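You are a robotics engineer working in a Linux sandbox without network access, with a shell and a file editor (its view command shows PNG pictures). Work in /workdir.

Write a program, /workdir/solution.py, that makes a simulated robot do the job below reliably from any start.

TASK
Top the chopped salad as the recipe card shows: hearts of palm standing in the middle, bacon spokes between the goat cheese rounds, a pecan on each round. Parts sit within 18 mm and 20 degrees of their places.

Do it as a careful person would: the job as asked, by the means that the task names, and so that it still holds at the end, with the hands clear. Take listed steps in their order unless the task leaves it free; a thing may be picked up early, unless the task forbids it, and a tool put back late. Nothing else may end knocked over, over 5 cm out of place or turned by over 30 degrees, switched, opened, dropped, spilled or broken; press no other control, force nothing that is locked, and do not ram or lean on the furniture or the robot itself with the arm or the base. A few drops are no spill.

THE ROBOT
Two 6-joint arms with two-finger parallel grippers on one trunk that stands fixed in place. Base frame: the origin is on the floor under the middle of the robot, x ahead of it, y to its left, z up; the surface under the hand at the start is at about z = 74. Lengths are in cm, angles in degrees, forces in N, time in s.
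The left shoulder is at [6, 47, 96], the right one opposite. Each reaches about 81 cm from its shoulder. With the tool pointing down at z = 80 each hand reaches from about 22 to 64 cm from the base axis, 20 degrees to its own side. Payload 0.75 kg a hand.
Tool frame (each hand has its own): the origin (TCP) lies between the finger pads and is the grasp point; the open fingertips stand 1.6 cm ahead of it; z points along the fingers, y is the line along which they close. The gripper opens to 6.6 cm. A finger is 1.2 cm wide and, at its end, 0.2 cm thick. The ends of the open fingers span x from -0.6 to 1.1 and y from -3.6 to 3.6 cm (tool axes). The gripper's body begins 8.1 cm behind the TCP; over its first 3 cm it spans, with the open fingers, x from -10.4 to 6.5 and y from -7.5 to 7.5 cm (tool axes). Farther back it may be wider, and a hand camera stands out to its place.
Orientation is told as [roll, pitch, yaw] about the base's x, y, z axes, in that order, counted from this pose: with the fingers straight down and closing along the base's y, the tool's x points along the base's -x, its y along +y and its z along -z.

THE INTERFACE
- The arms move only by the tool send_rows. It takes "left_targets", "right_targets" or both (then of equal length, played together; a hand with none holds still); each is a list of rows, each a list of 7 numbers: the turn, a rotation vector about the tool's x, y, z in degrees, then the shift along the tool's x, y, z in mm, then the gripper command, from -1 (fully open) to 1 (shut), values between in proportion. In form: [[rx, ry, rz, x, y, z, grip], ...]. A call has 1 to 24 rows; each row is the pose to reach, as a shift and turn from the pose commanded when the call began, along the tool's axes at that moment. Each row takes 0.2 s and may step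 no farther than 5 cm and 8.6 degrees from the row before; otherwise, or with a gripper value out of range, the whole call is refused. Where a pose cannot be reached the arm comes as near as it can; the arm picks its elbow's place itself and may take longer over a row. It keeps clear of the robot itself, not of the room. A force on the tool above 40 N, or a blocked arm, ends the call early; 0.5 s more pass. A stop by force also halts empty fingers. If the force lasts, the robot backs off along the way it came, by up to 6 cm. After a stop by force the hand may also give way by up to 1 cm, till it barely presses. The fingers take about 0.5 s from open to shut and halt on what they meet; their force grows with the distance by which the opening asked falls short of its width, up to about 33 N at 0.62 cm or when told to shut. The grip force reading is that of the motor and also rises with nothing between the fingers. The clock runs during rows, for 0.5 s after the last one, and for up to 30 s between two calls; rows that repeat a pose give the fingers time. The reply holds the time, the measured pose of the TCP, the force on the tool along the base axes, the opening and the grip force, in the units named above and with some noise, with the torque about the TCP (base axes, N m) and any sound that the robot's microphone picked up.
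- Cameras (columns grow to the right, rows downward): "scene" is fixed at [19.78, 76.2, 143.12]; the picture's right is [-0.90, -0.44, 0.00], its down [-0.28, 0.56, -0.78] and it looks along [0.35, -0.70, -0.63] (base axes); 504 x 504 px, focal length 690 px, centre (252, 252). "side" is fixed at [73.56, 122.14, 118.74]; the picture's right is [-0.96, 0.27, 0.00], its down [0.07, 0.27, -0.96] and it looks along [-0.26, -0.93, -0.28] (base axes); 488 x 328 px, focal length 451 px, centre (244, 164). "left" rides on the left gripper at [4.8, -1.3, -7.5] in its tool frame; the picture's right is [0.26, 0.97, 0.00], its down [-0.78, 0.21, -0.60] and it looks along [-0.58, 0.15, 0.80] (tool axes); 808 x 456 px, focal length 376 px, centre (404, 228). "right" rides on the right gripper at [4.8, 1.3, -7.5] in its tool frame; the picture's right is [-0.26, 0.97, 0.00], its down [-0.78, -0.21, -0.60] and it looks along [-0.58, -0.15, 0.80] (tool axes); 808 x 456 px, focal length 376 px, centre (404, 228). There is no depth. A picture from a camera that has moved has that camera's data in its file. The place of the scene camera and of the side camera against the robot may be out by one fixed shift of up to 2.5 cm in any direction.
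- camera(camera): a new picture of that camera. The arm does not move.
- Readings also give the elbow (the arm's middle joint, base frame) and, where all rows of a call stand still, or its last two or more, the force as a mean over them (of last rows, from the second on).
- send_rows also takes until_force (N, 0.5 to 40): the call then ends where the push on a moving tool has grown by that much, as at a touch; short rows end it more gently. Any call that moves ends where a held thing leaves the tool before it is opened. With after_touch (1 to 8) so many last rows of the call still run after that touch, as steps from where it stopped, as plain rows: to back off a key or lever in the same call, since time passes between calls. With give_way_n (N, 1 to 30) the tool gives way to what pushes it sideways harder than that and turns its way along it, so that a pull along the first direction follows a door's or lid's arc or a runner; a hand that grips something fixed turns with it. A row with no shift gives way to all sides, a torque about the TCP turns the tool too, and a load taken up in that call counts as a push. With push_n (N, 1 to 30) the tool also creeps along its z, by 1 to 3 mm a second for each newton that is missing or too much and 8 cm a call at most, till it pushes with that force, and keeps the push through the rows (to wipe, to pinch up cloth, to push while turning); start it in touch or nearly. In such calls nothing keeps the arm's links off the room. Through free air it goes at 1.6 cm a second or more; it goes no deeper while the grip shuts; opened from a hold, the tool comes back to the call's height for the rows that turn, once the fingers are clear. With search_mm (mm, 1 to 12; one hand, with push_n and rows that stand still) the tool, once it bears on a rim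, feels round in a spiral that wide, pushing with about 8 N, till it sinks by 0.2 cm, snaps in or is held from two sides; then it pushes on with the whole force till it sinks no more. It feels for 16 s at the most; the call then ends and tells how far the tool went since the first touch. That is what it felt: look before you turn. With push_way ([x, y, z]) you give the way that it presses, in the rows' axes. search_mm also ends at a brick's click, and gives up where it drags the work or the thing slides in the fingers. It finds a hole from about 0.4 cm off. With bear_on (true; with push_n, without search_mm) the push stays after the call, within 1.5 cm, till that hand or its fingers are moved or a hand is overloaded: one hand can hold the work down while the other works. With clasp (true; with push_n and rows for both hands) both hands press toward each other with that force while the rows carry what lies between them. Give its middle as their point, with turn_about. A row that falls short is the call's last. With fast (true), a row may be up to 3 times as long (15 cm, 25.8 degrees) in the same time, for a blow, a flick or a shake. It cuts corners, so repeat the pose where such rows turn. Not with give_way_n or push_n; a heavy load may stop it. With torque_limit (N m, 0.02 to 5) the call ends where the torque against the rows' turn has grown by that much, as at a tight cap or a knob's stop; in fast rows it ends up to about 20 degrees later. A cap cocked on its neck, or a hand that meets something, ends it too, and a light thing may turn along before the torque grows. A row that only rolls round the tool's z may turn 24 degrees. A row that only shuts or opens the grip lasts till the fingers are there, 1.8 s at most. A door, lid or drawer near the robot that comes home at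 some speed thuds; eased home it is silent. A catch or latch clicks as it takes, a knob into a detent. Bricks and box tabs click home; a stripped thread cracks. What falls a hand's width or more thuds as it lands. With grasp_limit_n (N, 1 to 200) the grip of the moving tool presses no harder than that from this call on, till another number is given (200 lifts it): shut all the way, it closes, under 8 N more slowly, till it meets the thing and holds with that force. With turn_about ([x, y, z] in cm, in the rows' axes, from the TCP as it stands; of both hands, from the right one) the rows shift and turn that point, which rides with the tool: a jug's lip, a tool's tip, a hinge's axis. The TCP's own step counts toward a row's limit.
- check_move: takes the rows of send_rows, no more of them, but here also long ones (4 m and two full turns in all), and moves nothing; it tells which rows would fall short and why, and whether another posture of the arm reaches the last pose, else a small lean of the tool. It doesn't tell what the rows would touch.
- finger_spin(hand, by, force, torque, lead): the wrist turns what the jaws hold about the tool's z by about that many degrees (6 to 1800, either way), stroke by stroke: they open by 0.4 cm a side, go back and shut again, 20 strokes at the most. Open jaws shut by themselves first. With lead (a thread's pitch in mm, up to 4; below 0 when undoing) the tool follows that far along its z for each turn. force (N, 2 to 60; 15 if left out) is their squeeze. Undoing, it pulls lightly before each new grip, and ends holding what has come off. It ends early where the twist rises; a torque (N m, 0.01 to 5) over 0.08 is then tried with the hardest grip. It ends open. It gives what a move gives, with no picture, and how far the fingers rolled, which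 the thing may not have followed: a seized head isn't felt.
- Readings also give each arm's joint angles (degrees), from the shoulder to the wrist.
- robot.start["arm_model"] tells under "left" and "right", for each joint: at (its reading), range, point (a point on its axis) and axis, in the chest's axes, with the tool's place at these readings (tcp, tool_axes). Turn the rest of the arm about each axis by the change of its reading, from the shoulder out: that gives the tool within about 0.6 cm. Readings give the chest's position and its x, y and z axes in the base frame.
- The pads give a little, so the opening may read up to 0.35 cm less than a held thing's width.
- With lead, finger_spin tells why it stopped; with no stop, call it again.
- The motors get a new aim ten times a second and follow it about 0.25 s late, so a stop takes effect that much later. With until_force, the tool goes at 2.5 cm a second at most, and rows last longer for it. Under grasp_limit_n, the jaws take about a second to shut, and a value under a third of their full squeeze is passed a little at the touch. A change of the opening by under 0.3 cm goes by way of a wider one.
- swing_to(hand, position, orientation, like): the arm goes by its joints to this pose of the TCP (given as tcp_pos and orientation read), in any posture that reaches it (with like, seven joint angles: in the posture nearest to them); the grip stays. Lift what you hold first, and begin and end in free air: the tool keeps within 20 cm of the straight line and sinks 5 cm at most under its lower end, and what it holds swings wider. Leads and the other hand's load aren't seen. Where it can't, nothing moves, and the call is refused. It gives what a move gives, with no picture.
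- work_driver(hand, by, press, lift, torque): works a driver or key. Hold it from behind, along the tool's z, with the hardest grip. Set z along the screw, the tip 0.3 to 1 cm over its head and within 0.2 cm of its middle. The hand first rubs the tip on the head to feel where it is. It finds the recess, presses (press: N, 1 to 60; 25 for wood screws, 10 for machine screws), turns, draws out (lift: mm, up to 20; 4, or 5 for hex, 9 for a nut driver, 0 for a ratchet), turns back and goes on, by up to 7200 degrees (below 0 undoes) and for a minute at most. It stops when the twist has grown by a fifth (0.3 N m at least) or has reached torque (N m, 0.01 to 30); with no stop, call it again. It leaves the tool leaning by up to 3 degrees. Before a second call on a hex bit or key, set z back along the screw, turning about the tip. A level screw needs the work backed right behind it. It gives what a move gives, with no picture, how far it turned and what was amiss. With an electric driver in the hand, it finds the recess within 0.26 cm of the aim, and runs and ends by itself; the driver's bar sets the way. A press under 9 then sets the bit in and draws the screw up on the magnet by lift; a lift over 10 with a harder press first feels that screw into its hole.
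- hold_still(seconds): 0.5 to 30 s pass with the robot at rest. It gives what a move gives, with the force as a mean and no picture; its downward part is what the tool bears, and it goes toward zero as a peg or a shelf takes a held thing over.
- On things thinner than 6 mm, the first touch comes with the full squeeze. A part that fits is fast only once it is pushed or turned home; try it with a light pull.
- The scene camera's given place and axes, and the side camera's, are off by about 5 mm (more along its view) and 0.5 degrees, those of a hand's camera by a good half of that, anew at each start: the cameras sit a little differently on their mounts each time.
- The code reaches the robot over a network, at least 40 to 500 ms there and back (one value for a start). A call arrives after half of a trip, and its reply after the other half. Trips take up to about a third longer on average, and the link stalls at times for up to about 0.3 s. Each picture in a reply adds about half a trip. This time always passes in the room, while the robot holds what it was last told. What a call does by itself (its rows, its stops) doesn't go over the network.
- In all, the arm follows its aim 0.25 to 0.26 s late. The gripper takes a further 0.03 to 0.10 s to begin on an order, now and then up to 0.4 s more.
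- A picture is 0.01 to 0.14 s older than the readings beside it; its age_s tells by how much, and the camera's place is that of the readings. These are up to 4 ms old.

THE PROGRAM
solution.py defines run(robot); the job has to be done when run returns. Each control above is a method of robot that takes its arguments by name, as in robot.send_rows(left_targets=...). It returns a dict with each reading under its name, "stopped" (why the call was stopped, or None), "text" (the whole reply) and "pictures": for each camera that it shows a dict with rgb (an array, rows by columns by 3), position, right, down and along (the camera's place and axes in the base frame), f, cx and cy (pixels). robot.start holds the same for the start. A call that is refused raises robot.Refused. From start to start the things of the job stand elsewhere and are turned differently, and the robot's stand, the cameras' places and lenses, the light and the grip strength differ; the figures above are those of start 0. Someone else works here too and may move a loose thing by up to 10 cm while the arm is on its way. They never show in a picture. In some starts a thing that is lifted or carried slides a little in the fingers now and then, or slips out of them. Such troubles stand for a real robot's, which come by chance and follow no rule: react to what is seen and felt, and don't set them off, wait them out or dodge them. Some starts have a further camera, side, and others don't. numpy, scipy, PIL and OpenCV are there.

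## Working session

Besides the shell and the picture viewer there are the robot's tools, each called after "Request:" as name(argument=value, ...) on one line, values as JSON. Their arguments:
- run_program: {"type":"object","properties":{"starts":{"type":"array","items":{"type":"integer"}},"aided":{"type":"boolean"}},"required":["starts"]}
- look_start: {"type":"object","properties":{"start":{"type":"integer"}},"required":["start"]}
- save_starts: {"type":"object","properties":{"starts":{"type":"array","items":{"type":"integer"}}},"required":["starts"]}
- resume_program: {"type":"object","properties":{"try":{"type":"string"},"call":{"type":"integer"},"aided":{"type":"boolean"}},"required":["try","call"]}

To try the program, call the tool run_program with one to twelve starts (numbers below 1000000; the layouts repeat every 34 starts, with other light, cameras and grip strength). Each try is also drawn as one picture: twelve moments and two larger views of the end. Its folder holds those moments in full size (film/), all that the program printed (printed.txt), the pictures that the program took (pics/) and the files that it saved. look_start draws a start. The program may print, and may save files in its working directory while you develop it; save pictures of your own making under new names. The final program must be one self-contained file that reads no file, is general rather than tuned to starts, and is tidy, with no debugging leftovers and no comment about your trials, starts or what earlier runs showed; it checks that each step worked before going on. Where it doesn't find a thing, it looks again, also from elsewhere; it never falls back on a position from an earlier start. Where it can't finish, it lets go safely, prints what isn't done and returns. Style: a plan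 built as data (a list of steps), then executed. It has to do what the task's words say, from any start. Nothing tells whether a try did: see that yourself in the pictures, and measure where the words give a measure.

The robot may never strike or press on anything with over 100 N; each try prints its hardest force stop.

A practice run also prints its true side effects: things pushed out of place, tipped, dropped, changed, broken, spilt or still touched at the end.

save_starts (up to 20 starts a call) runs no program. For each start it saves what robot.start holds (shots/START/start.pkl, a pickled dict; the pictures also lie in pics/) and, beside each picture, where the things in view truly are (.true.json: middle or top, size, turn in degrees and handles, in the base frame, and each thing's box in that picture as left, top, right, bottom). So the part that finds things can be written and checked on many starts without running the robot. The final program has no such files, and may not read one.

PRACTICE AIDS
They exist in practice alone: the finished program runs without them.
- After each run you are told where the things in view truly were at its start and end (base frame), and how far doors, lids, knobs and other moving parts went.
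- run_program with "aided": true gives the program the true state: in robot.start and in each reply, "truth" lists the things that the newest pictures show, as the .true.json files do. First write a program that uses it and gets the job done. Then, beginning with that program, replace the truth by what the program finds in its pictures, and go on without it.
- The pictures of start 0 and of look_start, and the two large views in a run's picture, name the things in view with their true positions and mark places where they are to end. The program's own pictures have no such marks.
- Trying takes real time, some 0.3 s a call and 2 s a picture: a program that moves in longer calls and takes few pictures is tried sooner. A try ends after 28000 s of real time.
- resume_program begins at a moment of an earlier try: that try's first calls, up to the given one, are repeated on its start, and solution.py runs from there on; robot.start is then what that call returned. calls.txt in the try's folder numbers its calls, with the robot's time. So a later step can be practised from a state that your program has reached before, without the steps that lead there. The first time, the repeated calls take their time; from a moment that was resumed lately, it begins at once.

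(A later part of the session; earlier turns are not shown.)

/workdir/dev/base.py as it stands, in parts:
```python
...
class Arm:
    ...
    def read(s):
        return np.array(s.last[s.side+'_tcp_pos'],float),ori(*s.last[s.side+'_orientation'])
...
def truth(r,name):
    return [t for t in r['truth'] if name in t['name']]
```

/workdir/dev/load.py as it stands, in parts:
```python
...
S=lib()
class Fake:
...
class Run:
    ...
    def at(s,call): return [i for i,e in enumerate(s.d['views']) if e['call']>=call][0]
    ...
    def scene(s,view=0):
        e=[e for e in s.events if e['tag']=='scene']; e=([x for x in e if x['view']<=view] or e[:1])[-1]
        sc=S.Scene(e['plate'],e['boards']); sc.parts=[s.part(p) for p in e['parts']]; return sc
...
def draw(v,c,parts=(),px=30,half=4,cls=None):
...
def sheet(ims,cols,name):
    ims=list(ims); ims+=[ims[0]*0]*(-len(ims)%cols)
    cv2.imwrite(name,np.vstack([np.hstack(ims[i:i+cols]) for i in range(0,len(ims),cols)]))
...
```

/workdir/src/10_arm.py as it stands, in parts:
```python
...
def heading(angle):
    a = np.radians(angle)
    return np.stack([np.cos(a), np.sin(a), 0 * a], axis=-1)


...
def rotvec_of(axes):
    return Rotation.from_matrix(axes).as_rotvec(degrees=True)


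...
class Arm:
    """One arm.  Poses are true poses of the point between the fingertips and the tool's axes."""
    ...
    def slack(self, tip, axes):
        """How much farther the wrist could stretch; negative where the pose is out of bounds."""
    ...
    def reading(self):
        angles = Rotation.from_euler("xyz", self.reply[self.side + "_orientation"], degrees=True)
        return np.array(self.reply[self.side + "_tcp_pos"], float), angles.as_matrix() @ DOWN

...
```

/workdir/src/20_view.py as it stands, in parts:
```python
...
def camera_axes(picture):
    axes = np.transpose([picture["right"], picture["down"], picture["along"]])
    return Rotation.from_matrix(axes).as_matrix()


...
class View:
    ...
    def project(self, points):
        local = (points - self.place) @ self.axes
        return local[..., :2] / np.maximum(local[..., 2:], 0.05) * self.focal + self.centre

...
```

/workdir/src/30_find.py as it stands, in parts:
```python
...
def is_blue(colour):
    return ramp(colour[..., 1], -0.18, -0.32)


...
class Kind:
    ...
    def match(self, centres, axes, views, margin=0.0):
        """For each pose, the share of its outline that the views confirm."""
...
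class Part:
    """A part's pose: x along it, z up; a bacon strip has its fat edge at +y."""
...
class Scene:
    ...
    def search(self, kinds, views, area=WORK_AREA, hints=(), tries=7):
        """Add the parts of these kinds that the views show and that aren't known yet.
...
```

```bash
cd /workdir/dev && cat > tr.py <<'E'
import sys,re
# compact digest of a trace: only what is out of the ordinary
for name in sys.argv[1:]:
    L=open('/workdir/runs/%s/trace.txt'%name).read().split('\n'); print('==',name); last=None; shown=0; pick=''
    for l in L:
        odd=any(w in l for w in ('SURVEY','AGAIN','->','False','None  TRUE','WAY','unseen','END','Error','Trace','File','cal ','REVIEW')) or ('!call' in l and "'s line" not in l) or l.endswith('confirm None ')
        m=re.search(r'short \[(.*?)\]',l)
        if m and max(abs(float(x)) for x in m.group(1).split())>0.3: odd=True
        m=re.search(r'err \[(.*?)\]',l)
        if m and max(abs(float(x)) for x in m.group(1).split())>0.6: odd=True
        m=re.search(r'turn \[(.*?)\]',l)
        if m and max(abs(float(x)) for x in m.group(1).split())>9: odd=True
        if 'PICK' in l: pick=l
        if 'REVIEW' in l or 'picked False' in l: continue
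        if odd:
            if pick: print(re.sub(r' +',' ',pick)[:130]); pick=''
            print('   ',re.sub(r' +',' ',l if 'cal ' not in l else l[:17])[:150]); shown+=1
            if shown>70: print('...'); break
E
python3 tr.py 013_start0 013_start3 013_start7 013_start8 013_start12
```

```text
== 013_start0
     0.0 SURVEY
     79.0 cal 0.065 
     79.0 AGAIN h[52.33 27.34 76.36] t0 y-33 q0.78 [52.33 27.34 76.36]
     128.0 -> h[52.28 27.32 76.26] t0 y-37 q0.81 TRUE[53. 26.6 76.3] t0 y159
 203.5 PICK call 91 left cost 0.5 h[26.17 14. 75.39] t0 y-31 q0.73 => h[53.02 7.5 78.1 ] t0 y120 q0.00
     232.7 hold w 2.31 shift [-0.34 0.08 0.22] turn [ -1.68 -10.49 -0.87]
 305.5 PICK call 141 left cost 1.3 b[33.07 -9.03 74.5 ] t0 y-120 q1.00 => b[57.55 -0.04 77.3 ] t0 y-58 q0.00
     340.6 ease [57.63 -0.17 77.24] lean33 slack 1.3 short [ 0.05 0.06 -0.45] calls 4 aim-pose [0. 0. 0.] F [0.5, -1.0, 0.2]
 391.4 PICK call 184 left cost 1.3 b[33.04 -0.03 74.5 ] t0 y60 q1.00 => b[57.35 11.56 77.3 ] t0 y60 q0.00
     413.4 WAY OUT
     431.2 SURVEY
     529.1 placed b[32.91 0.01 74.5 ] t0 y61 q0.99 err [-24.44 -11.55 -2.8 ] TRUE[33.2 -0.1 74.5] t0 y60
 529.1 PICK call 257 left cost 1.2 b[33.25 0.53 74.89] t0 y62 q0.91 => b[57.35 11.56 77.3 ] t0 y60 q0.00
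     566.6 ease [57.35 11.42 77.58] lean11 slack 0.3 short [ 0.01 0.16 -2.03] calls 3 aim-pose [0. 0. 0.] F [-4.4, 2.9, -0.9]
     571.5 AGAIN b[ 50.05 -12.42 75.57] t0 y86 q0.91 [ 50.05 -12.42 75.57]
     591.1 -> b[ 50.04 -12.31 75.33] t0 y84 q0.99 TRUE[ 50.1 -13. 75.5] t0 y84
 754.4 PICK call 366 left cost 0.3 g[60.27 36.62 75.68] t0 y-30 q0.82 => g[50.65 11.44 77.6 ] t0 y120 q0.00
     793.7 AGAIN p[ 44.93 -14.96 75.34] t0 y27 q0.92 [ 44.93 -14.96 75.34]
     823.3 -> p[ 44.83 -15.03 75.34] t0 y28 q0.99 TRUE[ 44.9 -15.5 75.5] t0 y27
 929.7 PICK call 450 left cost 0.3 p[33.04 -0.14 74.44] t0 y2 q0.99 => p[50.79 11.37 78.85] t0 y120 q0.00
     983.8 END cpu 117 pictures 115 calls 475
== 013_start3
     0.0 SURVEY
     76.8 cal 0.049 
 169.9 PICK call 83 left cost 2.3 h[32.93 44.24 75.21] t89 y69 q0.58 => h[57.25 7.12 78.1 ] t0 y119 q0.00
     199.6 hold w 2.28 shift [ 0.45 0.05 -0.05] turn [-6.83 17.16 -5.01]
     209.5 ease [57.38 7.25 77.51] lean28 slack 5.7 short [-0.12 0.15 -0.41] calls 7 aim-pose [-0.2 0.26 -0.84] F [-5.2, 3.6, 3.4]
     215.4 placed h[57.45 7.76 78.1 ] t0 y120 q0.98 err [0.2 0.64 0. ] TRUE[57.6 8. 78.1] t180 y-30
 273.7 PICK call 135 left cost 2.3 b[32.93 -8.93 74.5 ] t0 y-119 q1.00 => b[61.65 -0.5 77.3 ] t0 y-59 q0.00
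     313.5 confirm None TRUE[61.5 -0.3 77.3] t0 y-60
     313.5 AGAIN b[61.65 -0.5 77.3 ] t0 y-59 q0.00 [61.65 -0.5 77.3 ]
     328.2 -> b[61.39 -0.51 77.26] t0 y-59 q0.91 TRUE[61.5 -0.3 77.3] t0 y-60
     328.2 AGAIN b[ 58.53 -14.81 75.52] t0 y127 q0.96 [ 58.53 -14.81 75.52]
     356.3 -> b[ 58.51 -14.72 75.49] t0 y126 q0.97 TRUE[ 58.7 -14.9 75.5] t0 y127
 356.3 PICK call 171 right cost 7.8 b[ 58.51 -14.72 75.49] t0 y126 q0.97 => b[33. 0. 74.5] t0 y180 q0.00
     374.7 ease [ 58.6 -14.82 75.34] lean22 slack 0.5 short [ 0.38 -0.25 -0.71] calls 3 aim-pose [0. 0. 0.] F [5.6, 3.8, -0.7]
     378.0 AGAIN b[ 58.55 -14.77 75.5 ] t0 y128 q0.99 [ 58.55 -14.77 75.5 ]
     389.6 -> b[ 58.52 -14.76 75.5 ] t0 y126 q0.97 TRUE[ 58.7 -14.9 75.5] t0 y127
 433.5 PICK call 202 left cost 3.5 b[33.08 -0.02 74.51] t0 y-29 q0.97 => b[61.65 11.1 77.3 ] t0 y59 q0.00
     470.9 ease [61.72 10.96 77.71] lean21 slack 1.3 short [-0.12 0.05 -0.31] calls 7 aim-pose [-0.17 -0.02 -0.54] F [-2.5, 2.2, 1.5]
 475.6 PICK call 223 right cost 5.8 b[ 68.06 -13.22 74.61] t0 y-91 q0.98 => b[51.6 5.3 77.3] t0 y180 q0.00
     494.7 !call 228 None [-9.9, -2.8, 3.0] w 3.9 ['right hand out of reach, approached as far as the arm can: row 3 (row 3: joint 2 at its end (1 is at t
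     495.8 !call 229 None [-5.9, -2.2, 2.8] w 3.9 ['right hand out of reach, approached as far as the arm can: row 2 (row 2: joint 2 at its end (1 is at t
     496.9 !call 230 None [0.0, -0.4, 1.2] w 3.9 ['right hand out of reach, approached as far as the arm can: row 2 (row 2: joint 2 at its end (1 is at th
     542.1 AGAIN g[49.49 45.4 75.42] t22 y-39 q0.55 [49.49 45.4 75.42]
     557.5 -> g[49.52 45.38 75.34] t20 y-29 q0.65 TRUE[49.6 45.4 75.4] t20 y9
 589.6 PICK call 280 left cost 1.7 g[44.23 26.14 75.86] t0 y-22 q0.85 => g[54.95 -0.5 77.6 ] t0 y-120 q0.00
     609.7 hold w 3.69 shift [-0.09 0.06 0.13] turn [ 0.76 12.36 -1.12]
     615.0 ease [55.09 -0.69 77.75] lean25 slack 0.6 short [ 0.04 -0.01 -0.36] calls 3 aim-pose [0. 0. 0.] F [-0.6, 0.5, -0.1]
     619.9 AGAIN g[48.43 36.57 75.87] t0 y-29 q0.86 [48.43 36.57 75.87]
     633.3 -> g[48.47 36.58 75.8 ] t0 y-41 q0.87 TRUE[48.6 36.6 75.8] t0 y45
 633.3 PICK call 303 left cost 0.4 g[48.47 36.58 75.8 ] t0 y-41 q0.87 => g[54.95 11.1 77.6 ] t0 y119 q0.00
     649.6 hold w 3.7 shift [-0.19 0.08 0.25] turn [ -0.89 -11.83 1.68]
 676.3 PICK call 330 right cost 4.8 p[ 46.16 -16.27 75.42] t0 y7 q0.98 => p[33. -9. 74.45] t0 y0 q0.00
     703.3 hold w 1.96 shift [ 0.16 -0.01 0.25] turn [ 3.68 28.46 1.29]
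     703.3 WAY OUT
     720.9 SURVEY
     819.1 placed p[ 46.19 -16.2 75.42] t0 y0 q0.00 err [13.19 -7.2 0.97] TRUE[ 46. -16.7 75.5] t0 y3
 978.6 PICK call 480 left cost 0.5 p[32.9 -9.06 74.44] t0 y120 q1.00 => p[54.92 11.13 78.85] t0 y120 q0.00
    1032.1 END cpu 144 pictures 122 calls 506
== 013_start7
     0.0 SURVEY
     87.5 cal 0.059 
 87.5 PICK call 45 left cost 0.8 h[46.51 27.57 76.24] t0 y-5 q0.61 => h[53.2 1.06 78.1 ] t0 y-1 q0.00
     160.6 AGAIN h[38.1 41.55 76.2 ] t0 y-22 q0.50 [38.1 41.55 76.2 ]
     177.0 -> h[38.17 41.49 76.2 ] t0 y-26 q0.67 TRUE[38. 41.3 76.3] t0 y-21
 215.8 PICK call 92 left cost 1.3 h[69.03 18.83 75.43] t0 y-17 q0.64 => h[50.08 2.94 78.1 ] t0 y118 q0.00
     244.9 hold w 2.29 shift [-0.14 0.03 0.26] turn [-2.88 16.6 -2.19]
     270.9 AGAIN b[ 59.33 -24.4 75.43] t0 y-133 q0.96 [ 59.33 -24.4 75.43]
     294.9 -> b[ 59.33 -24.45 75.37] t0 y-133 q0.98 TRUE[ 58.7 -24.6 75.5] t0 y-135
 330.4 PICK call 144 left cost 1.6 b[31.82 -8. 74.38] t0 y69 q0.91 => b[54.55 6.84 77.3 ] t0 y58 q0.00
     361.6 ease [54.54 6.89 77.47] lean18 slack 0.1 short [ 0.29 0.05 -0.95] calls 3 aim-pose [0. 0. 0.] F [-6.8, 6.2, 1.3]
     366.9 AGAIN b[ 59.34 -44.19 75.59] t0 y172 q0.98 [ 59.34 -44.19 75.59]
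     386.9 -> b[ 59.32 -44.22 75.44] t0 y171 q0.99 TRUE[ 58.7 -44.4 75.5] t0 y171
 386.9 PICK call 169 right cost 0.9 b[ 59.32 -44.22 75.44] t0 y171 q0.99 => b[44.4 1.22 77.3 ] t0 y178 q0.00
     406.5 hold w 2.1 shift [ 0.11 -0.11 0.46] turn [-0.46 10. 1.5 ]
 573.5 PICK call 260 right cost 2.3 p[ 49.63 -38.78 75.43] t0 y88 q0.99 => p[57.89 0.88 78.85] t0 y-1 q0.00
     605.7 hold w 1.99 shift [0.28 0.02 0.27] turn [ 2.89 -15.88 1.49]
 616.6 PICK call 279 right cost 0.5 p[ 49.24 -32.36 75.34] t0 y-14 q0.99 => p[47.7 -4.75 78.85] t0 y-121 q0.00
     636.5 hold w 1.97 shift [0.26 0.04 0.54] turn [ 4.1 25.34 0.04]
     653.8 AGAIN p[ 50.8 -20.35 75.02] t49 y-2 q0.98 [ 50.8 -20.35 75.02]
     670.0 -> p[ 50.69 -19.92 75.11] t61 y-10 q0.94 TRUE[ 50. -20.1 75.1] t68 y170
 670.0 PICK call 305 right cost 1.7 p[ 50.69 -19.92 75.11] t61 y-10 q0.94 => p[47.89 6.92 78.85] t0 y118 q0.00
     694.1 AGAIN p[ 50.63 -19.85 75.09] t61 y-8 q0.98 [ 50.63 -19.85 75.09]
     707.3 -> p[ 50.82 -20.34 74.93] t52 y-9 q1.00 TRUE[ 50.2 -20.5 75. ] t50 y171
 707.3 PICK call 323 right cost 1.7 p[ 50.82 -20.34 74.93] t52 y-9 q1.00 => p[47.89 6.92 78.85] t0 y118 q0.00
     777.1 AGAIN g[57.99 0.77 77.39] t0 y-22 q0.70 [57.99 0.77 77.39]
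     790.4 -> g[ 53.9 -10.18 78.07] t89 y7 q0.50 TRUE[47.1 -5.2 77.6] t0 y-42
     790.4 SURVEY
     949.2 END cpu 78 pictures 113 calls 422
== 013_start8
     0.0 SURVEY
     86.8 cal 0.048 
 148.4 PICK call 63 left cost 1.7 h[61.56 28.08 75.17] t89 y107 q0.67 => h[51.65 -0.09 78.1 ] t0 y-152 q0.00
     188.3 placed h[52.28 -0.07 78.01] t0 y-145 q0.51 err [ 0.63 0.01 -0.09] TRUE[52.1 0.1 78.1] t180 y157
 188.3 PICK call 83 left cost 2.9 h[74.81 25.35 75.32] t0 y-32 q0.56 => h[53.57 3. 78.1 ] t0 y88 q0.00
     210.1 hold w 2.3 shift [ 0.09 -0.03 0.11] turn [-3.12 13.72 1.07]
 238.9 PICK call 107 right cost 2.6 b[ 39.62 -48.87 74.46] t0 y-122 q0.96 => b[59.42 4.05 77.3 ] t0 y28 q0.00
     275.6 !call 121 None [-1.2, -0.5, 3.1] w 2.14 ['right hand out of reach, approached as far as the arm can: row 7 (row 7: joint 2 at its end (1 is at 
     276.9 !call 122 None [-1.8, -2.2, 3.2] w 2.14 ['right hand out of reach, approached as far as the arm can: row 2 (row 2: joint 2 at its end (1 is at 
     278.1 !call 123 None [-1.9, -2.0, 3.8] w 2.14 ['right hand out of reach, approached as far as the arm can: row 2 (row 2: joint 2 at its end (1 is at 
     279.2 !call 124 None [-2.9, -2.4, 4.0] w 2.14 ['right hand out of reach, approached as far as the arm can: row 1 (row 1: joint 2 at its end (1 is at 
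     280.3 !call 125 None [-1.9, -1.7, 4.0] w 2.14 ['right hand out of reach, approached as far as the arm can: row 1 (row 1: joint 2 at its end (1 is at 
 287.0 PICK call 130 right cost 2.5 b[ 27.47 -18.05 74.43] t0 y-157 q0.92 => b[53.27 -5.8 77.3 ] t0 y-92 q0.00
     314.1 ease [53.29 -5.65 77.61] lean10 slack 0.8 short [0.12 0.12 0.48] calls 5 aim-pose [0. 0. 0.] F [6.8, 5.4, 0.6]
 319.4 PICK call 148 right cost 8.2 b[ 67.07 -18.87 74.62] t0 y-54 q0.96 => b[33. 0. 74.5] t0 y119 q0.00
     342.7 ease [ 67.06 -18.69 74.67] lean32 slack 0.1 short [ 0.81 -0.1 0.04] calls 3 aim-pose [0. 0. 0.] F [11.4, 7.0, -0.9]
     346.6 AGAIN b[ 67. -18.67 74.59] t0 y-54 q0.96 [ 67. -18.67 74.59]
     360.9 -> b[ 66.75 -18.9 74.36] t0 y-50 q0.97 TRUE[ 67.3 -18.9 74.5] t0 y-52
 360.9 PICK call 162 right cost 9.6 b[ 66.75 -18.9 74.36] t0 y-50 q0.97 => b[33. 0. 74.5] t0 y150 q0.00
     386.7 ease [ 66.94 -19.05 74.67] lean32 slack 1.0 short [ 0.81 0.02 -0.05] calls 3 aim-pose [0. 0. 0.] F [2.8, 2.7, -1.5]
     390.4 AGAIN b[ 66.88 -19.03 74.39] t0 y-50 q0.97 [ 66.88 -19.03 74.39]
     404.8 -> b[ 66.6 -19.21 74.36] t0 y-47 q0.97 TRUE[ 67.1 -19.1 74.5] t0 y-49
 404.8 PICK call 176 right cost 7.5 b[ 66.6 -19.21 74.36] t0 y-47 q0.97 => b[33. 0. 74.5] t0 y150 q0.00
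     428.6 !call 182 None [-3.1, -2.2, 3.2] w 3.9 ['right hand out of reach, approached as far as the arm can: row 4 (row 4: joint 2 at its end (1 is at t
 456.0 PICK call 195 left cost 0.2 b[33.32 -0.17 74.47] t0 y148 q0.97 => b[47.82 4.45 77.3 ] t0 y147 q0.00
     491.6 ease [48.01 4.35 77.6 ] lean14 slack 4.7 short [ 0.16 -0.29 0.46] calls 7 aim-pose [ 0.38 -0.4 0.58] F [-0.9, 1.0, -0.9]
 549.8 PICK call 244 left cost 0.4 g[51.62 32.37 75.82] t0 y-18 q0.85 => g[53.73 7.6 77.6 ] t0 y88 q0.00
     589.8 AGAIN g[48.8 41.14 75.62] t0 y-34 q0.76 [48.8 41.14 75.62]
     604.5 -> g[48.78 41.18 75.77] t0 y-31 q0.82 TRUE[49.3 41.2 75.8] t0 y-166
 649.2 PICK call 291 right cost 2.0 p[ 45.93 -26.34 75.4 ] t0 y71 q1.00 => p[58.98 -2.67 78.85] t0 y-32 q0.00
     679.7 AGAIN p[ 45.93 -26.34 75.4 ] t0 y71 q1.00 [ 45.93 -26.34 75.4 ]
     694.9 -> p[ 45.19 -26.1 75.28] t0 y74 q1.00 TRUE[ 45.8 -26. 75.5] t0 y-107
 694.9 PICK call 310 right cost 2.1 p[ 45.73 -35.84 75.39] t0 y2 q0.98 => p[58.98 -2.67 78.85] t0 y-32 q0.00
     738.0 AGAIN p[ 46.14 -16.84 75.27] t38 y64 q0.98 [ 46.14 -16.84 75.27]
     753.5 -> p[ 45.97 -16.68 75.12] t34 y55 q0.99 TRUE[ 46.5 -16.5 75.2] t38 y-124
 753.5 PICK call 338 right cost 3.0 p[ 45.97 -16.68 75.12] t34 y55 q0.99 => p[53.7 7.71 78.85] t0 y88 q0.00
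     784.8 ease [53.62 7.37 79.12] lean52 slack 1.2 short [-0.12 -0.04 -0.46] calls 3 aim-pose [0. 0. 0.] F [-7.1, -6.0, 1.0]
     790.5 confirm None TRUE[54.3 7.5 78.9] t0 y-83
     790.5 AGAIN p[53.7 7.71 78.85] t0 y88 q0.00 [53.7 7.71 78.85]
     811.9 -> p[53.86 7.37 78.89] t0 y-81 q0.97 TRUE[54.3 7.5 78.9] t0 y-83
 811.9 PICK call 366 right cost 0.7 p[ 45.19 -26.1 75.28] t0 y74 q1.00 => p[47.46 -2.28 78.85] t0 y-152 q0.00
     864.9 AGAIN g[53.66 7.82 77.62] t0 y-23 q0.75 [53.66 7.82 77.62]
     888.0 -> g[53.65 7.79 77.67] t0 y-21 q0.66 TRUE[54.2 7.9 77.6] t0 y-13
     888.0 SURVEY
1060.5 PICK call 470 right cost 6.7 b[53.09 -5.96 77.28] t29 y-90 q0.84 => b[53.15 -5.89 77.3 ] t0 y-93 q0.00
    1095.0 ease [53.2 -5.91 77.44] lean21 slack 3.5 short [-0.41 0.05 -0.86] calls 4 aim-pose [0. 0. 0.] F [5.6, 3.9, 3.3]
    1098.8 AGAIN b[53.19 -5.97 77.17] t29 y-88 q0.82 [53.19 -5.97 77.17]
    1112.3 -> b[53.64 -5.52 77.09] t0 y-91 q0.95 TRUE[54.2 -5.3 77.3] t0 y-93
    1125.8 SURVEY
    1269.1 SURVEY
    1436.4 END cpu 196 pictures 183 calls 609
== 013_start12
     0.0 SURVEY
     75.0 cal 0.059 
 75.0 PICK call 45 left cost 1.0 h[67.37 38.36 75.34] t0 y-25 q0.52 => h[59.1 4.7 78.1] t0 y0 q0.00
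     142.0 AGAIN h[37.11 40.16 75.31] t0 y-1 q0.45 [37.11 40.16 75.31]
     156.9 -> h[37.26 40.09 75.21] t0 y-14 q0.56 TRUE[36.5 40.3 75.3] t0 y71
 191.3 PICK call 91 left cost 2.2 h[39.49 37.92 75.18] t89 y91 q0.59 => h[55.95 6.52 78.1 ] t0 y119 q0.00
     217.5 hold w 2.3 shift [ 0.56 -0.03 0.41] turn [-4.49 18.53 -0.07]
     231.6 confirm None TRUE[54.9 6.8 78.1] t180 y-131
     231.6 AGAIN h[55.95 6.52 78.1 ] t0 y119 q0.00 [55.95 6.52 78.1 ]
     244.2 -> h[55.42 6.65 77.95] t0 y-24 q0.70 TRUE[54.9 6.8 78.1] t180 y-131
 296.8 PICK call 146 left cost 2.1 b[33.02 -8.7 74.5 ] t0 y-90 q0.99 => b[60.35 -1.1 77.3 ] t0 y-59 q0.00
     328.5 ease [60.34 -1.1 78.15] lean37 slack 0.2 short [-0.18 0.1 -0.92] calls 7 aim-pose [-0.04 0.04 -0.18] F [-6.1, 4.9, 1.3]
 333.1 PICK call 168 right cost 5.4 b[ 38.55 -23.24 74.47] t0 y-92 q0.94 => b[33. 0. 74.5] t0 y180 q0.00
     364.7 AGAIN b[ 38.61 -23.26 74.47] t0 y-91 q1.00 [ 38.61 -23.26 74.47]
     377.4 -> b[ 32.61 -22.3 74.52] t0 y-103 q0.94 TRUE[ 31.9 -22.4 74.5] t0 y-104
 455.7 PICK call 229 right cost 4.2 b[ 73.25 -27.02 74.61] t12 y148 q0.91 => b[50.3 4.7 77.3] t0 y180 q0.00
     476.6 ease [ 73.18 -27. 74.9 ] lean43 slack 0.7 short [ 1.26 -0.73 -0.94] calls 3 aim-pose [0. 0. 0.] F [7.2, 3.6, -2.5]
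     479.9 AGAIN b[ 73.18 -27. 74.7 ] t12 y146 q0.97 [ 73.18 -27. 74.7 ]
     492.9 -> b[ 73.42 -27.03 74.54] t0 y147 q0.92 TRUE[ 72.8 -27. 74.5] t0 y148
 492.9 PICK call 243 right cost 4.4 b[ 73.42 -27.03 74.54] t0 y147 q0.92 => b[50.3 4.7 77.3] t0 y180 q0.00
     512.1 !call 249 None [-8.6, -4.3, 2.0] w 3.94 ['right hand out of reach, approached as far as the arm can: row 1 (row 1: joint 2 at its end (1 is at 
     513.1 !call 250 None [-8.6, -5.0, 2.1] w 3.94 ['right hand out of reach, approached as far as the arm can: row 2 (row 2: joint 2 at its end (1 is at 
     514.1 !call 251 None [0.3, -0.7, 0.8] w 3.94 ['right hand out of reach, approached as far as the arm can: row 2 (row 2: joint 2 at its end (1 is at t
     516.2 !call 253 None [-2.1, -1.1, 1.5] w 3.94 ['right hand out of reach, approached as far as the arm can: row 1 (row 1: joint 2 at its end (1 is at 
     516.2 ease [ 73.55 -27.13 74.58] lean45 slack 0.6 short [ 0. -0.06 -0.32] calls 7 aim-pose [0. 0. 0.] F [-2.1, -1.1, 1.5]
 552.2 PICK call 271 left cost 1.7 g[57.51 23.38 75.77] t0 y-17 q0.86 => g[63.7 4.7 77.6] t0 y0 q0.00
     578.1 ease [64.04 4.6 78.23] lean43 slack 2.7 short [ 0.25 -0.09 0.49] calls 7 aim-pose [ 0.25 -0.09 0.49] F [-3.1, 2.9, -0.5]
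 582.8 PICK call 291 left cost 1.3 g[55.38 31.93 75.79] t0 y-30 q0.87 => g[53.65 -1.1 77.6 ] t0 y-120 q0.00
     607.2 hold w 3.73 shift [-0.31 -0.03 0.11] turn [-0.7 9.46 0.66]
     616.8 AGAIN g[56.69 42.7 75.76] t0 y-34 q0.61 [56.69 42.7 75.76]
     630.4 -> g[56.67 42.74 75.69] t0 y-40 q0.68 TRUE[56.1 42.9 75.8] t0 y-86
 630.4 PICK call 315 left cost 0.5 g[56.67 42.74 75.69] t0 y-40 q0.68 => g[53.65 10.5 77.6 ] t0 y119 q0.00
     653.6 hold w 3.68 shift [-0.22 0.05 -0.53] turn [ -4.72 -10.39 -0.03]
 723.0 PICK call 363 left cost 2.2 p[33.12 -8.91 74.45] t0 y89 q1.00 => p[63.63 4.69 78.85] t0 y0 q0.00
     749.3 !call 377 stopped in row 16 (left hand): the held thing left the tool; the commanded pose is now the measured one [2.6, -1.5, -0.6] w 0.79 ['he
     757.4 AGAIN p[33.17 -8.96 74.45] t0 y89 q1.00 [63.35 4.2 75. ]
     769.8 SURVEY
     865.0 -> None 
     865.0 placed p[33.17 -8.96 74.45] t0 y89 q1.00 err [-30.46 -13.65 -4.4 ] TRUE[40.7 -1. 74.5] t0 y37
     865.0 AGAIN p[41.39 -0.95 74.37] t0 y38 q0.98 [41.39 -0.95 74.37]
     901.3 -> p[41.33 -1.03 74.13] t0 y35 q0.93 TRUE[40.7 -1. 74.5] t0 y37
 901.3 PICK call 441 left cost 4.3 p[41.33 -1.03 74.13] t0 y35 q0.93 => p[63.62 4.63 78.85] t0 y0 q0.00
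     926.4 AGAIN p[41.11 -0.97 74.11] t0 y36 q0.99 [41.11 -0.97 74.11]
     939.4 -> p[42.6 0.38 74.1 ] t0 y54 q0.90 TRUE[42. 0.4 74.5] t0 y56
 977.6 PICK call 476 left cost 2.3 p[32.9 -8.84 74.45] t0 y90 q0.99 => p[63.62 4.63 78.85] t0 y0 q0.00
    1006.3 !call 487 stopped in row 20 (left hand): the held thing left the tool; the commanded pose is now the measured one [6.4, -6.1, -0.5] w 0.74 ['st
    1008.9 AGAIN p[32.91 -8.88 74.45] t0 y90 q1.00 [63.32 4.29 75. ]
    1021.4 SURVEY
    1158.3 -> None 
    1158.3 placed p[32.91 -8.88 74.45] t0 y90 q1.00 err [-30.71 -13.51 -4.4 ] TRUE[42. 0.4 74.5] t0 y56
1192.4 PICK call 572 left cost 2.2 p[32.95 -8.9 74.43] t0 y147 q0.91 => p[63.61 4.66 78.85] t0 y0 q0.00
    1204.0 !call 575 None [-0.4, 3.9, 2.7] w 6.57 ["left hand out of reach, approached as far as the arm can: row 17 (row 17: the arm would meet the robot
    1215.9 AGAIN p[32.47 -8.57 74.26] t0 y151 q0.98 [32.47 -8.57 74.26]
    1233.2 -> p[34.24 -9.99 74.45] t0 y-36 q0.99 TRUE[ 33.6 -10.1 74.5] t0 y-36
1233.2 PICK call 589 left cost 2.2 p[34.24 -9.99 74.45] t0 y-36 q0.99 => p[63.61 4.66 78.85] t0 y0 q0.00
    1257.1 AGAIN p[33.81 -9.7 74.29] t0 y-36 q0.98 [33.81 -9.7 74.29]
    1274.4 -> p[ 35.21 -11.31 74.46] t0 y117 q1.00 TRUE[ 34.5 -11.4 74.5] t0 y-62
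1274.4 PICK call 606 left cost 2.3 p[ 35.21 -11.31 74.46] t0 y117 q1.00 => p[63.61 4.66 78.85] t0 y0 q0.00
    1299.6 AGAIN p[ 34.95 -10.9 74.38] t0 y117 q0.98 [ 34.95 -10.9 74.38]
    1317.2 -> p[ 35.3 -11.57 74.44] t0 y116 q1.00 TRUE[ 34.6 -11.6 74.5] t0 y-62
1317.2 PICK call 623 left cost 2.3 p[ 35.3 -11.57 74.44] t0 y116 q1.00 => p[63.61 4.66 78.85] t0 y0 q0.00
    1340.8 AGAIN p[ 35.06 -11.16 74.36] t0 y117 q0.98 [ 35.06 -11.16 74.36]
    1358.1 -> p[ 35.98 -12.51 74.48] t0 y123 q1.00 TRUE[ 35.3 -12.6 74.5] t0 y-56
1358.1 PICK call 640 left cost 2.2 p[ 35.98 -12.51 74.48] t0 y123 q1.00 => p[63.61 4.66 78.85] t0 y0 q0.00
    1385.2 ease [ 35.98 -12.51 74.48] lean37 slack 6.5 short [-0.03 -0.21 0.35] calls 7 aim-pose [-0.42 0.22 -2.14] F [1.5, -2.1, 0.0]
    1400.7 ease [63.56 4.66 78.89] lean37 slack 0.2 short [-0.01 0.43 -0.56] calls 5 aim-pose [0. 0. 0.] F [2.1, -2.9, 0.9]
    1405.3 AGAIN p[42.66 0.3 74.63] t16 y54 q0.78 [42.66 0.3 74.63]
    1424.5 -> p[42.57 0.38 74.07] t0 y58 q0.90 TRUE[42. 0.4 74.5] t0 y56
1424.5 PICK call 672 right cost 5.7 p[42.57 0.38 74.07] t0 y58 q0.90 => p[53.64 -1.15 78.85] t0 y-120 q0.00
    1439.8 AGAIN p[42.98 0.67 74.13] t0 y61 q0.85 [42.98 0.67 74.13]
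    1455.1 -> p[42.7 0.46 74.44] t0 y56 q0.93 TRUE[42. 0.4 74.5] t0 y56
1455.1 PICK call 682 right cost 4.1 p[42.7 0.46 74.44] t0 y56 q0.93 => p[53.64 -1.15 78.85] t0 y-120 q0.00
    1500.0 placed p[52.73 -0.69 78.86] t0 y-118 q0.97 err [-0.91 0.45 0.01] TRUE[52. -0.7 78.9] t0 y63
    1500.0 SURVEY
    1652.2 SURVEY
    1798.3 SURVEY
    1939.1 SURVEY
    2083.6 SURVEY
    2097.5 END cpu 332 pictures 285 calls 951
```

```bash
cd /workdir/dev && cat > a4.py <<'E'
from load import *
import sys
ims=[]
for name in sys.argv[1:]:
    r=Run(name)
    for e in r.events:
        if e['tag']=='hold':
            v=r[e['view']]; kind={k.name:k for k in S.KINDS}[e['kind']]
            ps=[]
            for tips,axes,w in (e['nominal'],e['seen']):
                ax=v.tool@axes[0].T; ps.append(S.Part(kind,v.tip-ax@tips[0],ax))
            T=[t for t in v.truth or [] if t['size'][0]<7 and np.linalg.norm(t['centre']-v.tip)<3]
            tt=T[0]['tilt'] if T else -1
            a=[min(p.tilt,180-p.tilt) for p in ps]
            if abs(a[1]-min(tt,180-tt))>5 or abs(a[0]-min(tt,180-tt))>5:
                print(name,v.call,kind.name[0],'true %d nominal %d seen %d'%(tt,*a),'q %.2f %.2f'%tuple(kind.match(p.centre[None],p.axes[None],[v])[0] for p in ps))
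                ims.append(draw(v,ps[0].centre,ps,px=32,half=3.5))
sheet(ims[:32],8,'m1.png')
E
OMP_NUM_THREADS=1 python3 a4.py 013_start0 013_start3 013_start7 013_start8 013_start12 013_start5 010_start19
```

```text
013_start0 106 h true 3 nominal 1 seen 11 q 0.60 0.92
013_start0 195 b true 3 nominal 6 seen 8 q 0.93 0.97
013_start0 359 g true 1 nominal 0 seen 9 q 0.81 0.98
013_start0 460 p true 1 nominal 0 seen 6 q 0.44 0.96
013_start3 96 h true 179 nominal 0 seen 19 q 0.42 0.93
013_start3 149 b true 1 nominal 0 seen 7 q 0.49 0.87
013_start3 290 g true 7 nominal 7 seen 14 q 0.74 0.97
013_start3 313 g true 1 nominal 0 seen 11 q 0.54 0.62
013_start3 341 p true 2 nominal 0 seen 29 q 0.67 0.86
013_start3 419 p true 0 nominal 0 seen 6 q 0.42 0.86
013_start7 85 h true 1 nominal 0 seen 7 q 0.12 0.91
013_start7 104 h true 1 nominal 2 seen 14 q 0.32 0.87
013_start7 178 b true 1 nominal 0 seen 10 q 0.80 0.90
013_start7 243 g true 1 nominal 0 seen 6 q 0.61 0.77
013_start7 272 p true 8 nominal 7 seen 18 q 0.80 0.96
013_start7 288 p true 1 nominal 0 seen 25 q 0.61 0.80
013_start8 74 h true 178 nominal 1 seen 7 q 0.75 0.86
013_start8 93 h true 1 nominal 1 seen 14 q 0.72 0.84
013_start8 206 b true 0 nominal 1 seen 7 q 0.79 0.93
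013_start8 278 g true 4 nominal 2 seen 9 q 0.89 0.92
013_start8 351 p true 8 nominal 10 seen 2 q 0.15 0.84
013_start12 84 h true 1 nominal 0 seen 7 q 0.18 0.90
013_start12 102 h true 180 nominal 0 seen 18 q 0.29 0.88
013_start12 280 g true 0 nominal 0 seen 6 q 0.55 0.89
013_start12 326 g true 1 nominal 0 seen 11 q 0.50 0.72
013_start5 74 h true 0 nominal 1 seen 11 q 0.75 0.89
013_start5 102 h true 1 nominal 0 seen 17 q 0.60 0.79
013_start5 224 h true 0 nominal 1 seen 6 q 0.70 0.88
013_start5 316 g true 0 nominal 0 seen 25 q 0.40 0.50
010_start19 139 h true 1 nominal 1 seen 9 q 0.43 0.64
010_start19 216 b true 7 nominal 14 seen 16 q 0.84 0.97
010_start19 272 g true 1 nominal 1 seen 18 q 0.35 0.88
010_start19 295 g true 8 nominal 0 seen 1 q 0.37 0.96
010_start19 388 p true 7 nominal 0 seen 2 q 0.26 0.86
```

```bash
cd /workdir/dev && cat > a5.py <<'E'
from load import *
d=pickle.load(open('/workdir/runs/013_start5/log.pkl','rb'))
m=d['start']['arm_model']['right']; print({k:np.array(m[k]).round(1).tolist() for k in ('at','range','point')})
for name,calls in (('013_start5',(329,345)),('013_start12',(575,249,253)),('013_start3',(228,230)),('013_start8',(121,125,182))):
    d=pickle.load(open('/workdir/runs/%s/log.pkl'%name,'rb')); C=dict(d['calls'])
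    for c in calls:
        side='left' if c==575 else 'right'; a=S.Arm(Fake(d['start']),side); a.reply=C[c]; tcp,ax=a.reading()
        print(name,c,tcp,'wrist',tcp-a.hand*ax[:,2],'elbow',C[c][side+'_elbow'],C[c][side+'_joint angles'],'slack %.1f'%a.slack(tcp+ax@S.TIP,ax),'x',ax[:,0])
print(a.shoulder,a.upper,a.fore,a.hand)
E
python3 a5.py; grep -h -A3 "picked True" ../runs/013_start12/trace.txt | grep -E "picked True w (1|2.0|3.4)|left the" | cut -c1-150; sed -n '/ 723.0 PICK/,/ 757.4/p' ../runs/013_start12/trace.txt | cut -c1-250
```

```text
{'at': [42.4, 14.7, 0.0, 86.2, 0.0, 80.1, 42.1], 'range': [[-175.0, 175.0], [-104.0, 70.0], [0.0, 0.0], [2.0, 178.0], [-175.0, 175.0], [-105.0, 126.0], [-175.0, 175.0]], 'point': [[6.0, -47.0, -4.8], [6.0, -47.0, 0.0], [6.0, -47.0, 0.0], [15.9, -38.0, 27.5], [30.4, -24.7, 23.7], [37.6, -18.1, 21.8], [37.5, -18.2, 11.4]]}
013_start5 329 [25.5   8.36 82.39] wrist [11.49  4.76 96.16] elbow [8.64, -21.14, 111.41] [84.0, 48.1, 0.0, 72.8, -55.8, 55.1, 95.9] slack 7.9 x [-0.64 -0.27 -0.72]
013_start5 345 [25.32  9.73 82.29] wrist [11.02  8.42 96.17] elbow [8.49, -19.03, 107.93] [84.8, 55.5, 0.0, 57.9, -50.3, 66.7, 94.9] slack 4.3 x [-0.68 -0.16 -0.72]
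013_start12 575 [27.7  -4.8  81.55] wrist [15.18  2.73 95.17] elbow [10.56, 23.81, 115.94] [78.3, 38.6, 0.0, 94.7, -73.8, 34.0, 103.6] slack 14.8 x [-0.55  0.4  -0.73]
013_start12 249 [ 71.76 -26.66  76.38] wrist [ 58.55 -21.36  90.4 ] elbow [33.13, -33.85, 100.45] [26.0, 70.2, 0.0, 39.6, -46.6, 46.6, 71.8] slack 1.3 x [-0.66  0.23 -0.71]
013_start12 253 [ 72.29 -27.    76.23] wrist [ 58.78 -21.89  90.03] elbow [33.38, -34.02, 100.43] [25.5, 70.6, 0.0, 39.6, -47.6, 44.9, 72.7] slack 1.3 x [-0.65  0.23 -0.72]
013_start3 228 [ 67.6  -15.52  77.35] wrist [ 61.8  -28.9   91.02] elbow [34.7, -37.74, 100.5] [18.0, 70.1, 0.0, 38.5, 47.8, 47.5, -76.9] slack 1.1 x [-0.23 -0.64 -0.73]
013_start3 230 [ 67.77 -15.19  77.05] wrist [ 61.57 -28.53  90.57] elbow [34.72, -37.44, 100.54] [18.4, 70.4, 0.0, 39.0, 48.7, 45.6, -78.0] slack 1.2 x [-0.23 -0.64 -0.73]
013_start8 121 [58.86  3.44 79.78] wrist [47.32 -4.33 94.12] elbow [26.95, -25.29, 100.84] [45.9, 69.6, 0.0, 33.5, -14.8, 34.3, 31.0] slack 0.6 x [-0.68 -0.25 -0.69]
013_start8 125 [58.85  3.39 79.3 ] wrist [47.24 -4.44 93.56] elbow [27.0, -25.5, 100.63] [45.9, 69.7, 0.0, 34.4, -15.3, 33.1, 31.6] slack 0.7 x [-0.68 -0.25 -0.69]
013_start8 182 [ 66.45 -18.68  76.43] wrist [ 55.07 -14.33  92.27] elbow [31.17, -30.29, 100.86] [33.6, 69.7, 0.0, 36.9, -37.0, 55.6, 78.6] slack 0.9 x [-0.69  0.4  -0.6 ]
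[  6.01 -47.    96.  ] 30.583220889893198 29.993387604603786 19.982252125323615
 703.7   picked True w 3.44
 744.0   picked True w 1.96
 749.3    !call 377 stopped in row 16 (left hand): the held thing left the tool; the commanded pose is now the measured one [2.6, -1.5, -0.6] w 0.79 [
 962.7   picked True w 3.46
 995.4   picked True w 1.98
1006.3    !call 487 stopped in row 20 (left hand): the held thing left the tool; the commanded pose is now the measured one [6.4, -6.1, -0.5] w 0.74 [
1176.6   picked True w 2.0
1388.1   picked True w 1.98
1472.6   picked True w 1.99
 723.0 PICK call 363 left cost 2.2 p[33.12 -8.91 74.45] t0 y89 q1.00 => p[63.63  4.69 78.85] t0 y0 q0.00
 732.7   confirm p[33.17 -8.96 74.45] t0 y89 q1.00  TRUE[32.5 -9.  74.5] t0 y91
 741.1   ease [33.17 -8.96 74.46] lean37 slack 9.3 short [ 0.09 -0.06  0.23] calls 7 aim-pose [ 0.06 -0.04  0.48] F [2.1, -3.2, -3.2]
 744.0   picked True w 1.96
 749.3    !call 377 stopped in row 16 (left hand): the held thing left the tool; the commanded pose is now the measured one [2.6, -1.5, -0.6] w 0.79 ['heard: thud', 'stopped in row 16 (left hand): the held thing left the tool; the commanded pose is n
 757.4 AGAIN p[33.17 -8.96 74.45] t0 y89 q1.00 [63.35  4.2  75.  ]
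```

```bash
cd /workdir/dev && cat > a6.py <<'E'
from load import *
ims=[]
for name in ('013_start0','013_start3','013_start7','013_start8','013_start12','013_start5'):
    r=Run(name); out=[]
    for e in r.events:
        if e['tag'] in('hold','review'):
          for k in range(1 if e['tag']=='hold' else 3):
            v=r[e['view']-k]; sc=r.scene(e['view'])
            rim = S.heading(np.arange(0, 360, 3.0))[:, None] * (S.BLUE_RADIUS + np.array([[-0.3], [0], [0.3]]))
            pts=sc.middle + rim + S.UP * (S.RIM_TOP - S.SALAD_TOP)
            colours, clear = v.colours(pts)
            blue = S.is_blue(colours).max(axis=1)[clear.all(axis=1)]
            if len(blue)>12:
                out.append('%d:%.1f'%(len(blue),blue.mean()))
                if blue.mean()<0.55:
                    im=v.rgb[:,:,::-1].copy()
                    for q in v.project(pts[clear.all(axis=1),1]): cv2.circle(im,tuple(int(z) for z in q),2,(0,0,255),-1)
                    ims.append(cv2.resize(im,(606,342)))
    print(name,' '.join(out))
sheet(ims[:6],3,'m1.png')
E
OMP_NUM_THREADS=1 python3 a6.py
```

```text
013_start0 36:1.0 30:1.0 31:1.0 50:1.0 56:1.0 51:1.0 16:1.0 31:1.0 54:1.0 25:0.0 35:1.0 37:1.0 53:1.0 54:1.0 54:1.0 31:1.0 27:0.9 29:0.7 53:1.0 53:1.0 54:1.0 41:1.0 34:1.0 19:1.0 34:1.0 54:1.0 53:1.0 54:1.0
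013_start3 39:0.8 35:1.0 35:1.0 55:1.0 55:1.0 54:1.0 41:1.0 24:1.0 20:0.9 56:0.9 55:1.0 55:1.0 53:1.0 19:1.0 29:1.0 34:0.8 54:1.0 54:1.0 55:1.0 21:0.2 39:1.0 26:1.0 41:1.0 54:0.9 35:1.0 53:1.0 55:1.0 54:1.0
013_start7 36:1.0 33:1.0 33:1.0 54:1.0 53:1.0 53:1.0 27:1.0 28:0.9 24:1.0 52:1.0 53:1.0 52:1.0 32:1.0 33:1.0 33:0.7 54:1.0 54:1.0 53:1.0 33:1.0 30:1.0 36:1.0 70:0.9 45:1.0 45:1.0 53:1.0 54:1.0 54:1.0
013_start8 47:0.8 47:1.0 53:0.8 50:1.0 53:1.0 52:1.0 30:1.0 37:1.0 31:1.0 52:1.0 53:1.0 50:1.0 34:1.0 36:1.0 31:1.0 54:1.0 54:1.0 56:1.0 53:1.0 38:1.0 68:1.0 59:1.0 46:1.0 33:1.0 54:1.0 54:1.0 58:1.0 55:1.0 57:1.0 53:1.0 53:1.0 56:1.0 56:1.0 54:1.0 55:1.0 59:1.0
013_start12 43:0.8 37:1.0 33:1.0 55:1.0 56:1.0 57:1.0 16:1.0 38:0.8 27:0.8 62:0.9 55:1.0 56:1.0 56:1.0 34:1.0 31:1.0 35:0.7 55:1.0 56:1.0 55:1.0 20:1.0 17:1.0 13:1.0 35:0.9 33:1.0
013_start5 39:1.0 54:0.8 30:1.0 52:0.9 55:1.0 53:1.0 30:1.0 19:0.9 37:1.0 55:0.9 54:1.0 53:1.0 24:1.0
```

View /workdir/dev/m1.png

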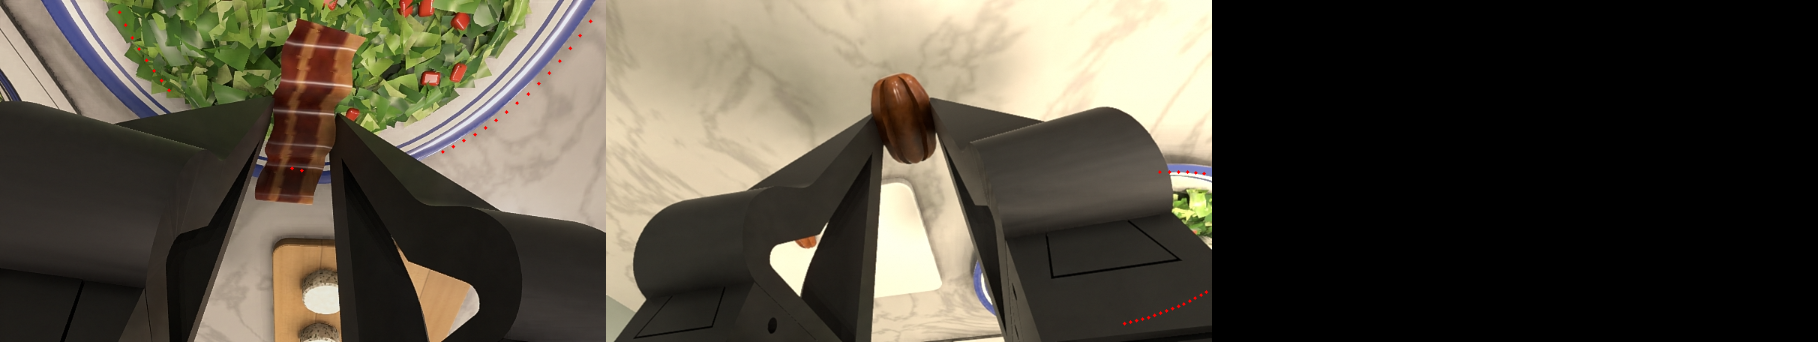

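```bash
cd /workdir/dev && cat > a7.py <<'E'
from load import *
for name in ('013_start0','013_start3','013_start7','013_start8','013_start12','013_start5'):
    d=pickle.load(open('/workdir/runs/%s/log.pkl'%name,'rb')); out=[]
    arms={k:S.Arm(Fake(d['start']),k) for k in('left','right')}
    for e in d['views']:
        a=arms[e['cam']]; a.reply=e['read']; tcp,ax=a.reading(); p=e['pic']
        ax2=S.camera_axes(p)@a.mount_axes.T; t2=p['position']-ax2@a.mount_place
        dd=np.linalg.norm(t2-tcp); da=np.linalg.norm(S.rotvec_of(ax.T@ax2))
        if dd>0.25 or da>0.5: out.append('%d:%.1fcm/%.1f'%(e['call'],dd,da))
    print(name,out)
d=pickle.load(open('/workdir/runs/013_start0/log.pkl','rb')); C=dict(d['calls'])
for c in range(190,198):
    if c in C: print(c,C[c]['clock'],C[c]['left_tcp_pos'],C[c]['left_orientation'],C[c]['left_joint angles'],C[c]['left_contact_force'])
print([ (e['call'],{k:v for k,v in e['pic'].items() if k in('age_s','position')}) for e in d['views'] if e['call']==195])
E
python3 a7.py; sed -n '/ 391.4 PICK/,/ 431.2/p' ../runs/013_start0/trace.txt | cut -c1-200
```

```text
013_start0 ['45:0.3cm/0.1', '91:0.3cm/0.2', '195:0.4cm/0.4', '290:0.3cm/0.1', '396:0.3cm/0.1']
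013_start3 []
013_start7 ['27:0.3cm/0.1', '43:0.3cm/0.1', '125:0.3cm/0.1', '137:0.3cm/0.1', '171:0.3cm/0.1', '178:0.3cm/0.2', '185:0.3cm/0.1', '187:0.3cm/0.1', '264:0.3cm/0.5', '272:0.3cm/0.1', '279:0.3cm/0.1', '281:0.3cm/0.1', '301:0.3cm/0.2', '323:0.3cm/0.2', '339:0.3cm/0.2', '352:0.3cm/0.1', '362:0.3cm/0.2', '389:0.3cm/0.1']
013_start8 []
013_start12 ['948:0.3cm/0.1']
013_start5 []
190 404.7 [33.57, -0.49, 76.3] [-1.5, 12.0, 66.4] [56.5, 48.6, 0.0, 72.5, 11.8, 51.6, 116.3] [1.0, -2.0, 1.7]
191 405.8 [33.44, -0.57, 76.12] [-1.5, 11.9, 66.3] [56.7, 48.8, 0.0, 72.5, 11.8, 51.4, 116.3] [-0.1, -0.5, 1.9]
192 408.7 [33.19, -0.5, 75.99] [-1.3, 11.8, 66.2] [56.9, 48.8, 0.0, 72.9, 11.8, 51.3, 116.3] [-0.5, 0.0, 6.2]
193 410.2 [32.82, -0.03, 78.91] [0.2, 11.1, 66.4] [56.9, 45.5, 0.0, 72.9, 11.3, 56.1, 117.3] [2.4, -2.5, -3.5]
194 413.4 [58.04, 11.24, 86.56] [-9.6, 12.1, 62.8] [30.9, 63.3, 0.0, 23.6, 11.4, 82.7, 94.3] [-8.2, 5.2, -0.8]
196 416.8 [33.42, -0.55, 85.98] [-0.6, 16.6, 64.8] [54.9, 39.0, 0.0, 71.3, 16.1, 61.6, 113.0] [5.1, -7.2, -2.0]
197 418.5 [33.69, -0.67, 80.05] [-1.6, 17.1, 65.2] [54.9, 44.0, 0.0, 74.4, 17.6, 52.7, 110.6] [1.0, -0.6, 2.6]
[(195, {'position': array([56.48,  8.46, 94.73]), 'age_s': 0.036})]
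 391.4 PICK call 184 left cost 1.3 b[33.04 -0.03 74.5 ] t0 y60 q1.00 => b[57.35 11.56 77.3 ] t0 y60 q0.00
 399.9   confirm b[32.91  0.01 74.5 ] t0 y61 q0.99  TRUE[33.4 -0.3 74.5] t0 y60
 405.8   ease [32.89 -0.02 74.22] lean7 slack 7.4 short [-0.01 -0.01  0.05] calls 4 aim-pose [-0.44  0.21 -0.59] F [-0.1, -0.5, 1.9]
 408.7   picked True w 2.12
 413.4   hold  w 2.12 shift [ 0.05 -0.04  0.05] turn [-0.03 -5.13 -0.8 ]
 413.4 WAY OUT
 426.4   ease [32.88  0.03 74.36] lean12 slack 8.3 short [ 0.12 -0.14  0.25] calls 7 aim-pose [-0.62 -0.01  0.17] F [5.0, -7.1, 1.1]
 431.2   confirm b[32.77  0.27 74.53] t0 y61 q0.99  TRUE[33.2 -0.1 74.5] t0 y60
```

```bash
cd /workdir/dev && cat > a8.py <<'E'
from load import *
import sys
r=Run('013_start0'); v=r[r.at(195)]; print(v.truth[:2]); print(v.place,v.tip)
im=v.rgb[:,:,::-1].copy()
for t in v.truth:
    q=v.project(np.array(t['centre'])+[-0.5,0.7,0]); cv2.circle(im,tuple(int(z) for z in q),4,(255,0,0),-1)
    if 'box' in t: cv2.rectangle(im,tuple(t['box'][:2]),tuple(t['box'][2:]),(0,255,255),1)
cv2.imwrite('m1.png',im)
E
python3 a8.py
```

```text
[{'name': 'salad plate', 'centre': [54.5, 5.0, 75.4], 'size': [27.0, 26.6, 2.8], 'yaw': -90.0, 'tilt': 0, 'foot_top_z': [74.0, 76.8]}, {'name': 'heart of palm piece', 'centre': [53.8, 6.6, 78.1], 'size': [2.4, 2.4, 2.6], 'yaw': 139.0, 'tilt': 0, 'foot_top_z': [76.8, 79.4]}]
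[55.78  9.11 93.59] [57.23 11.8  84.14]
```

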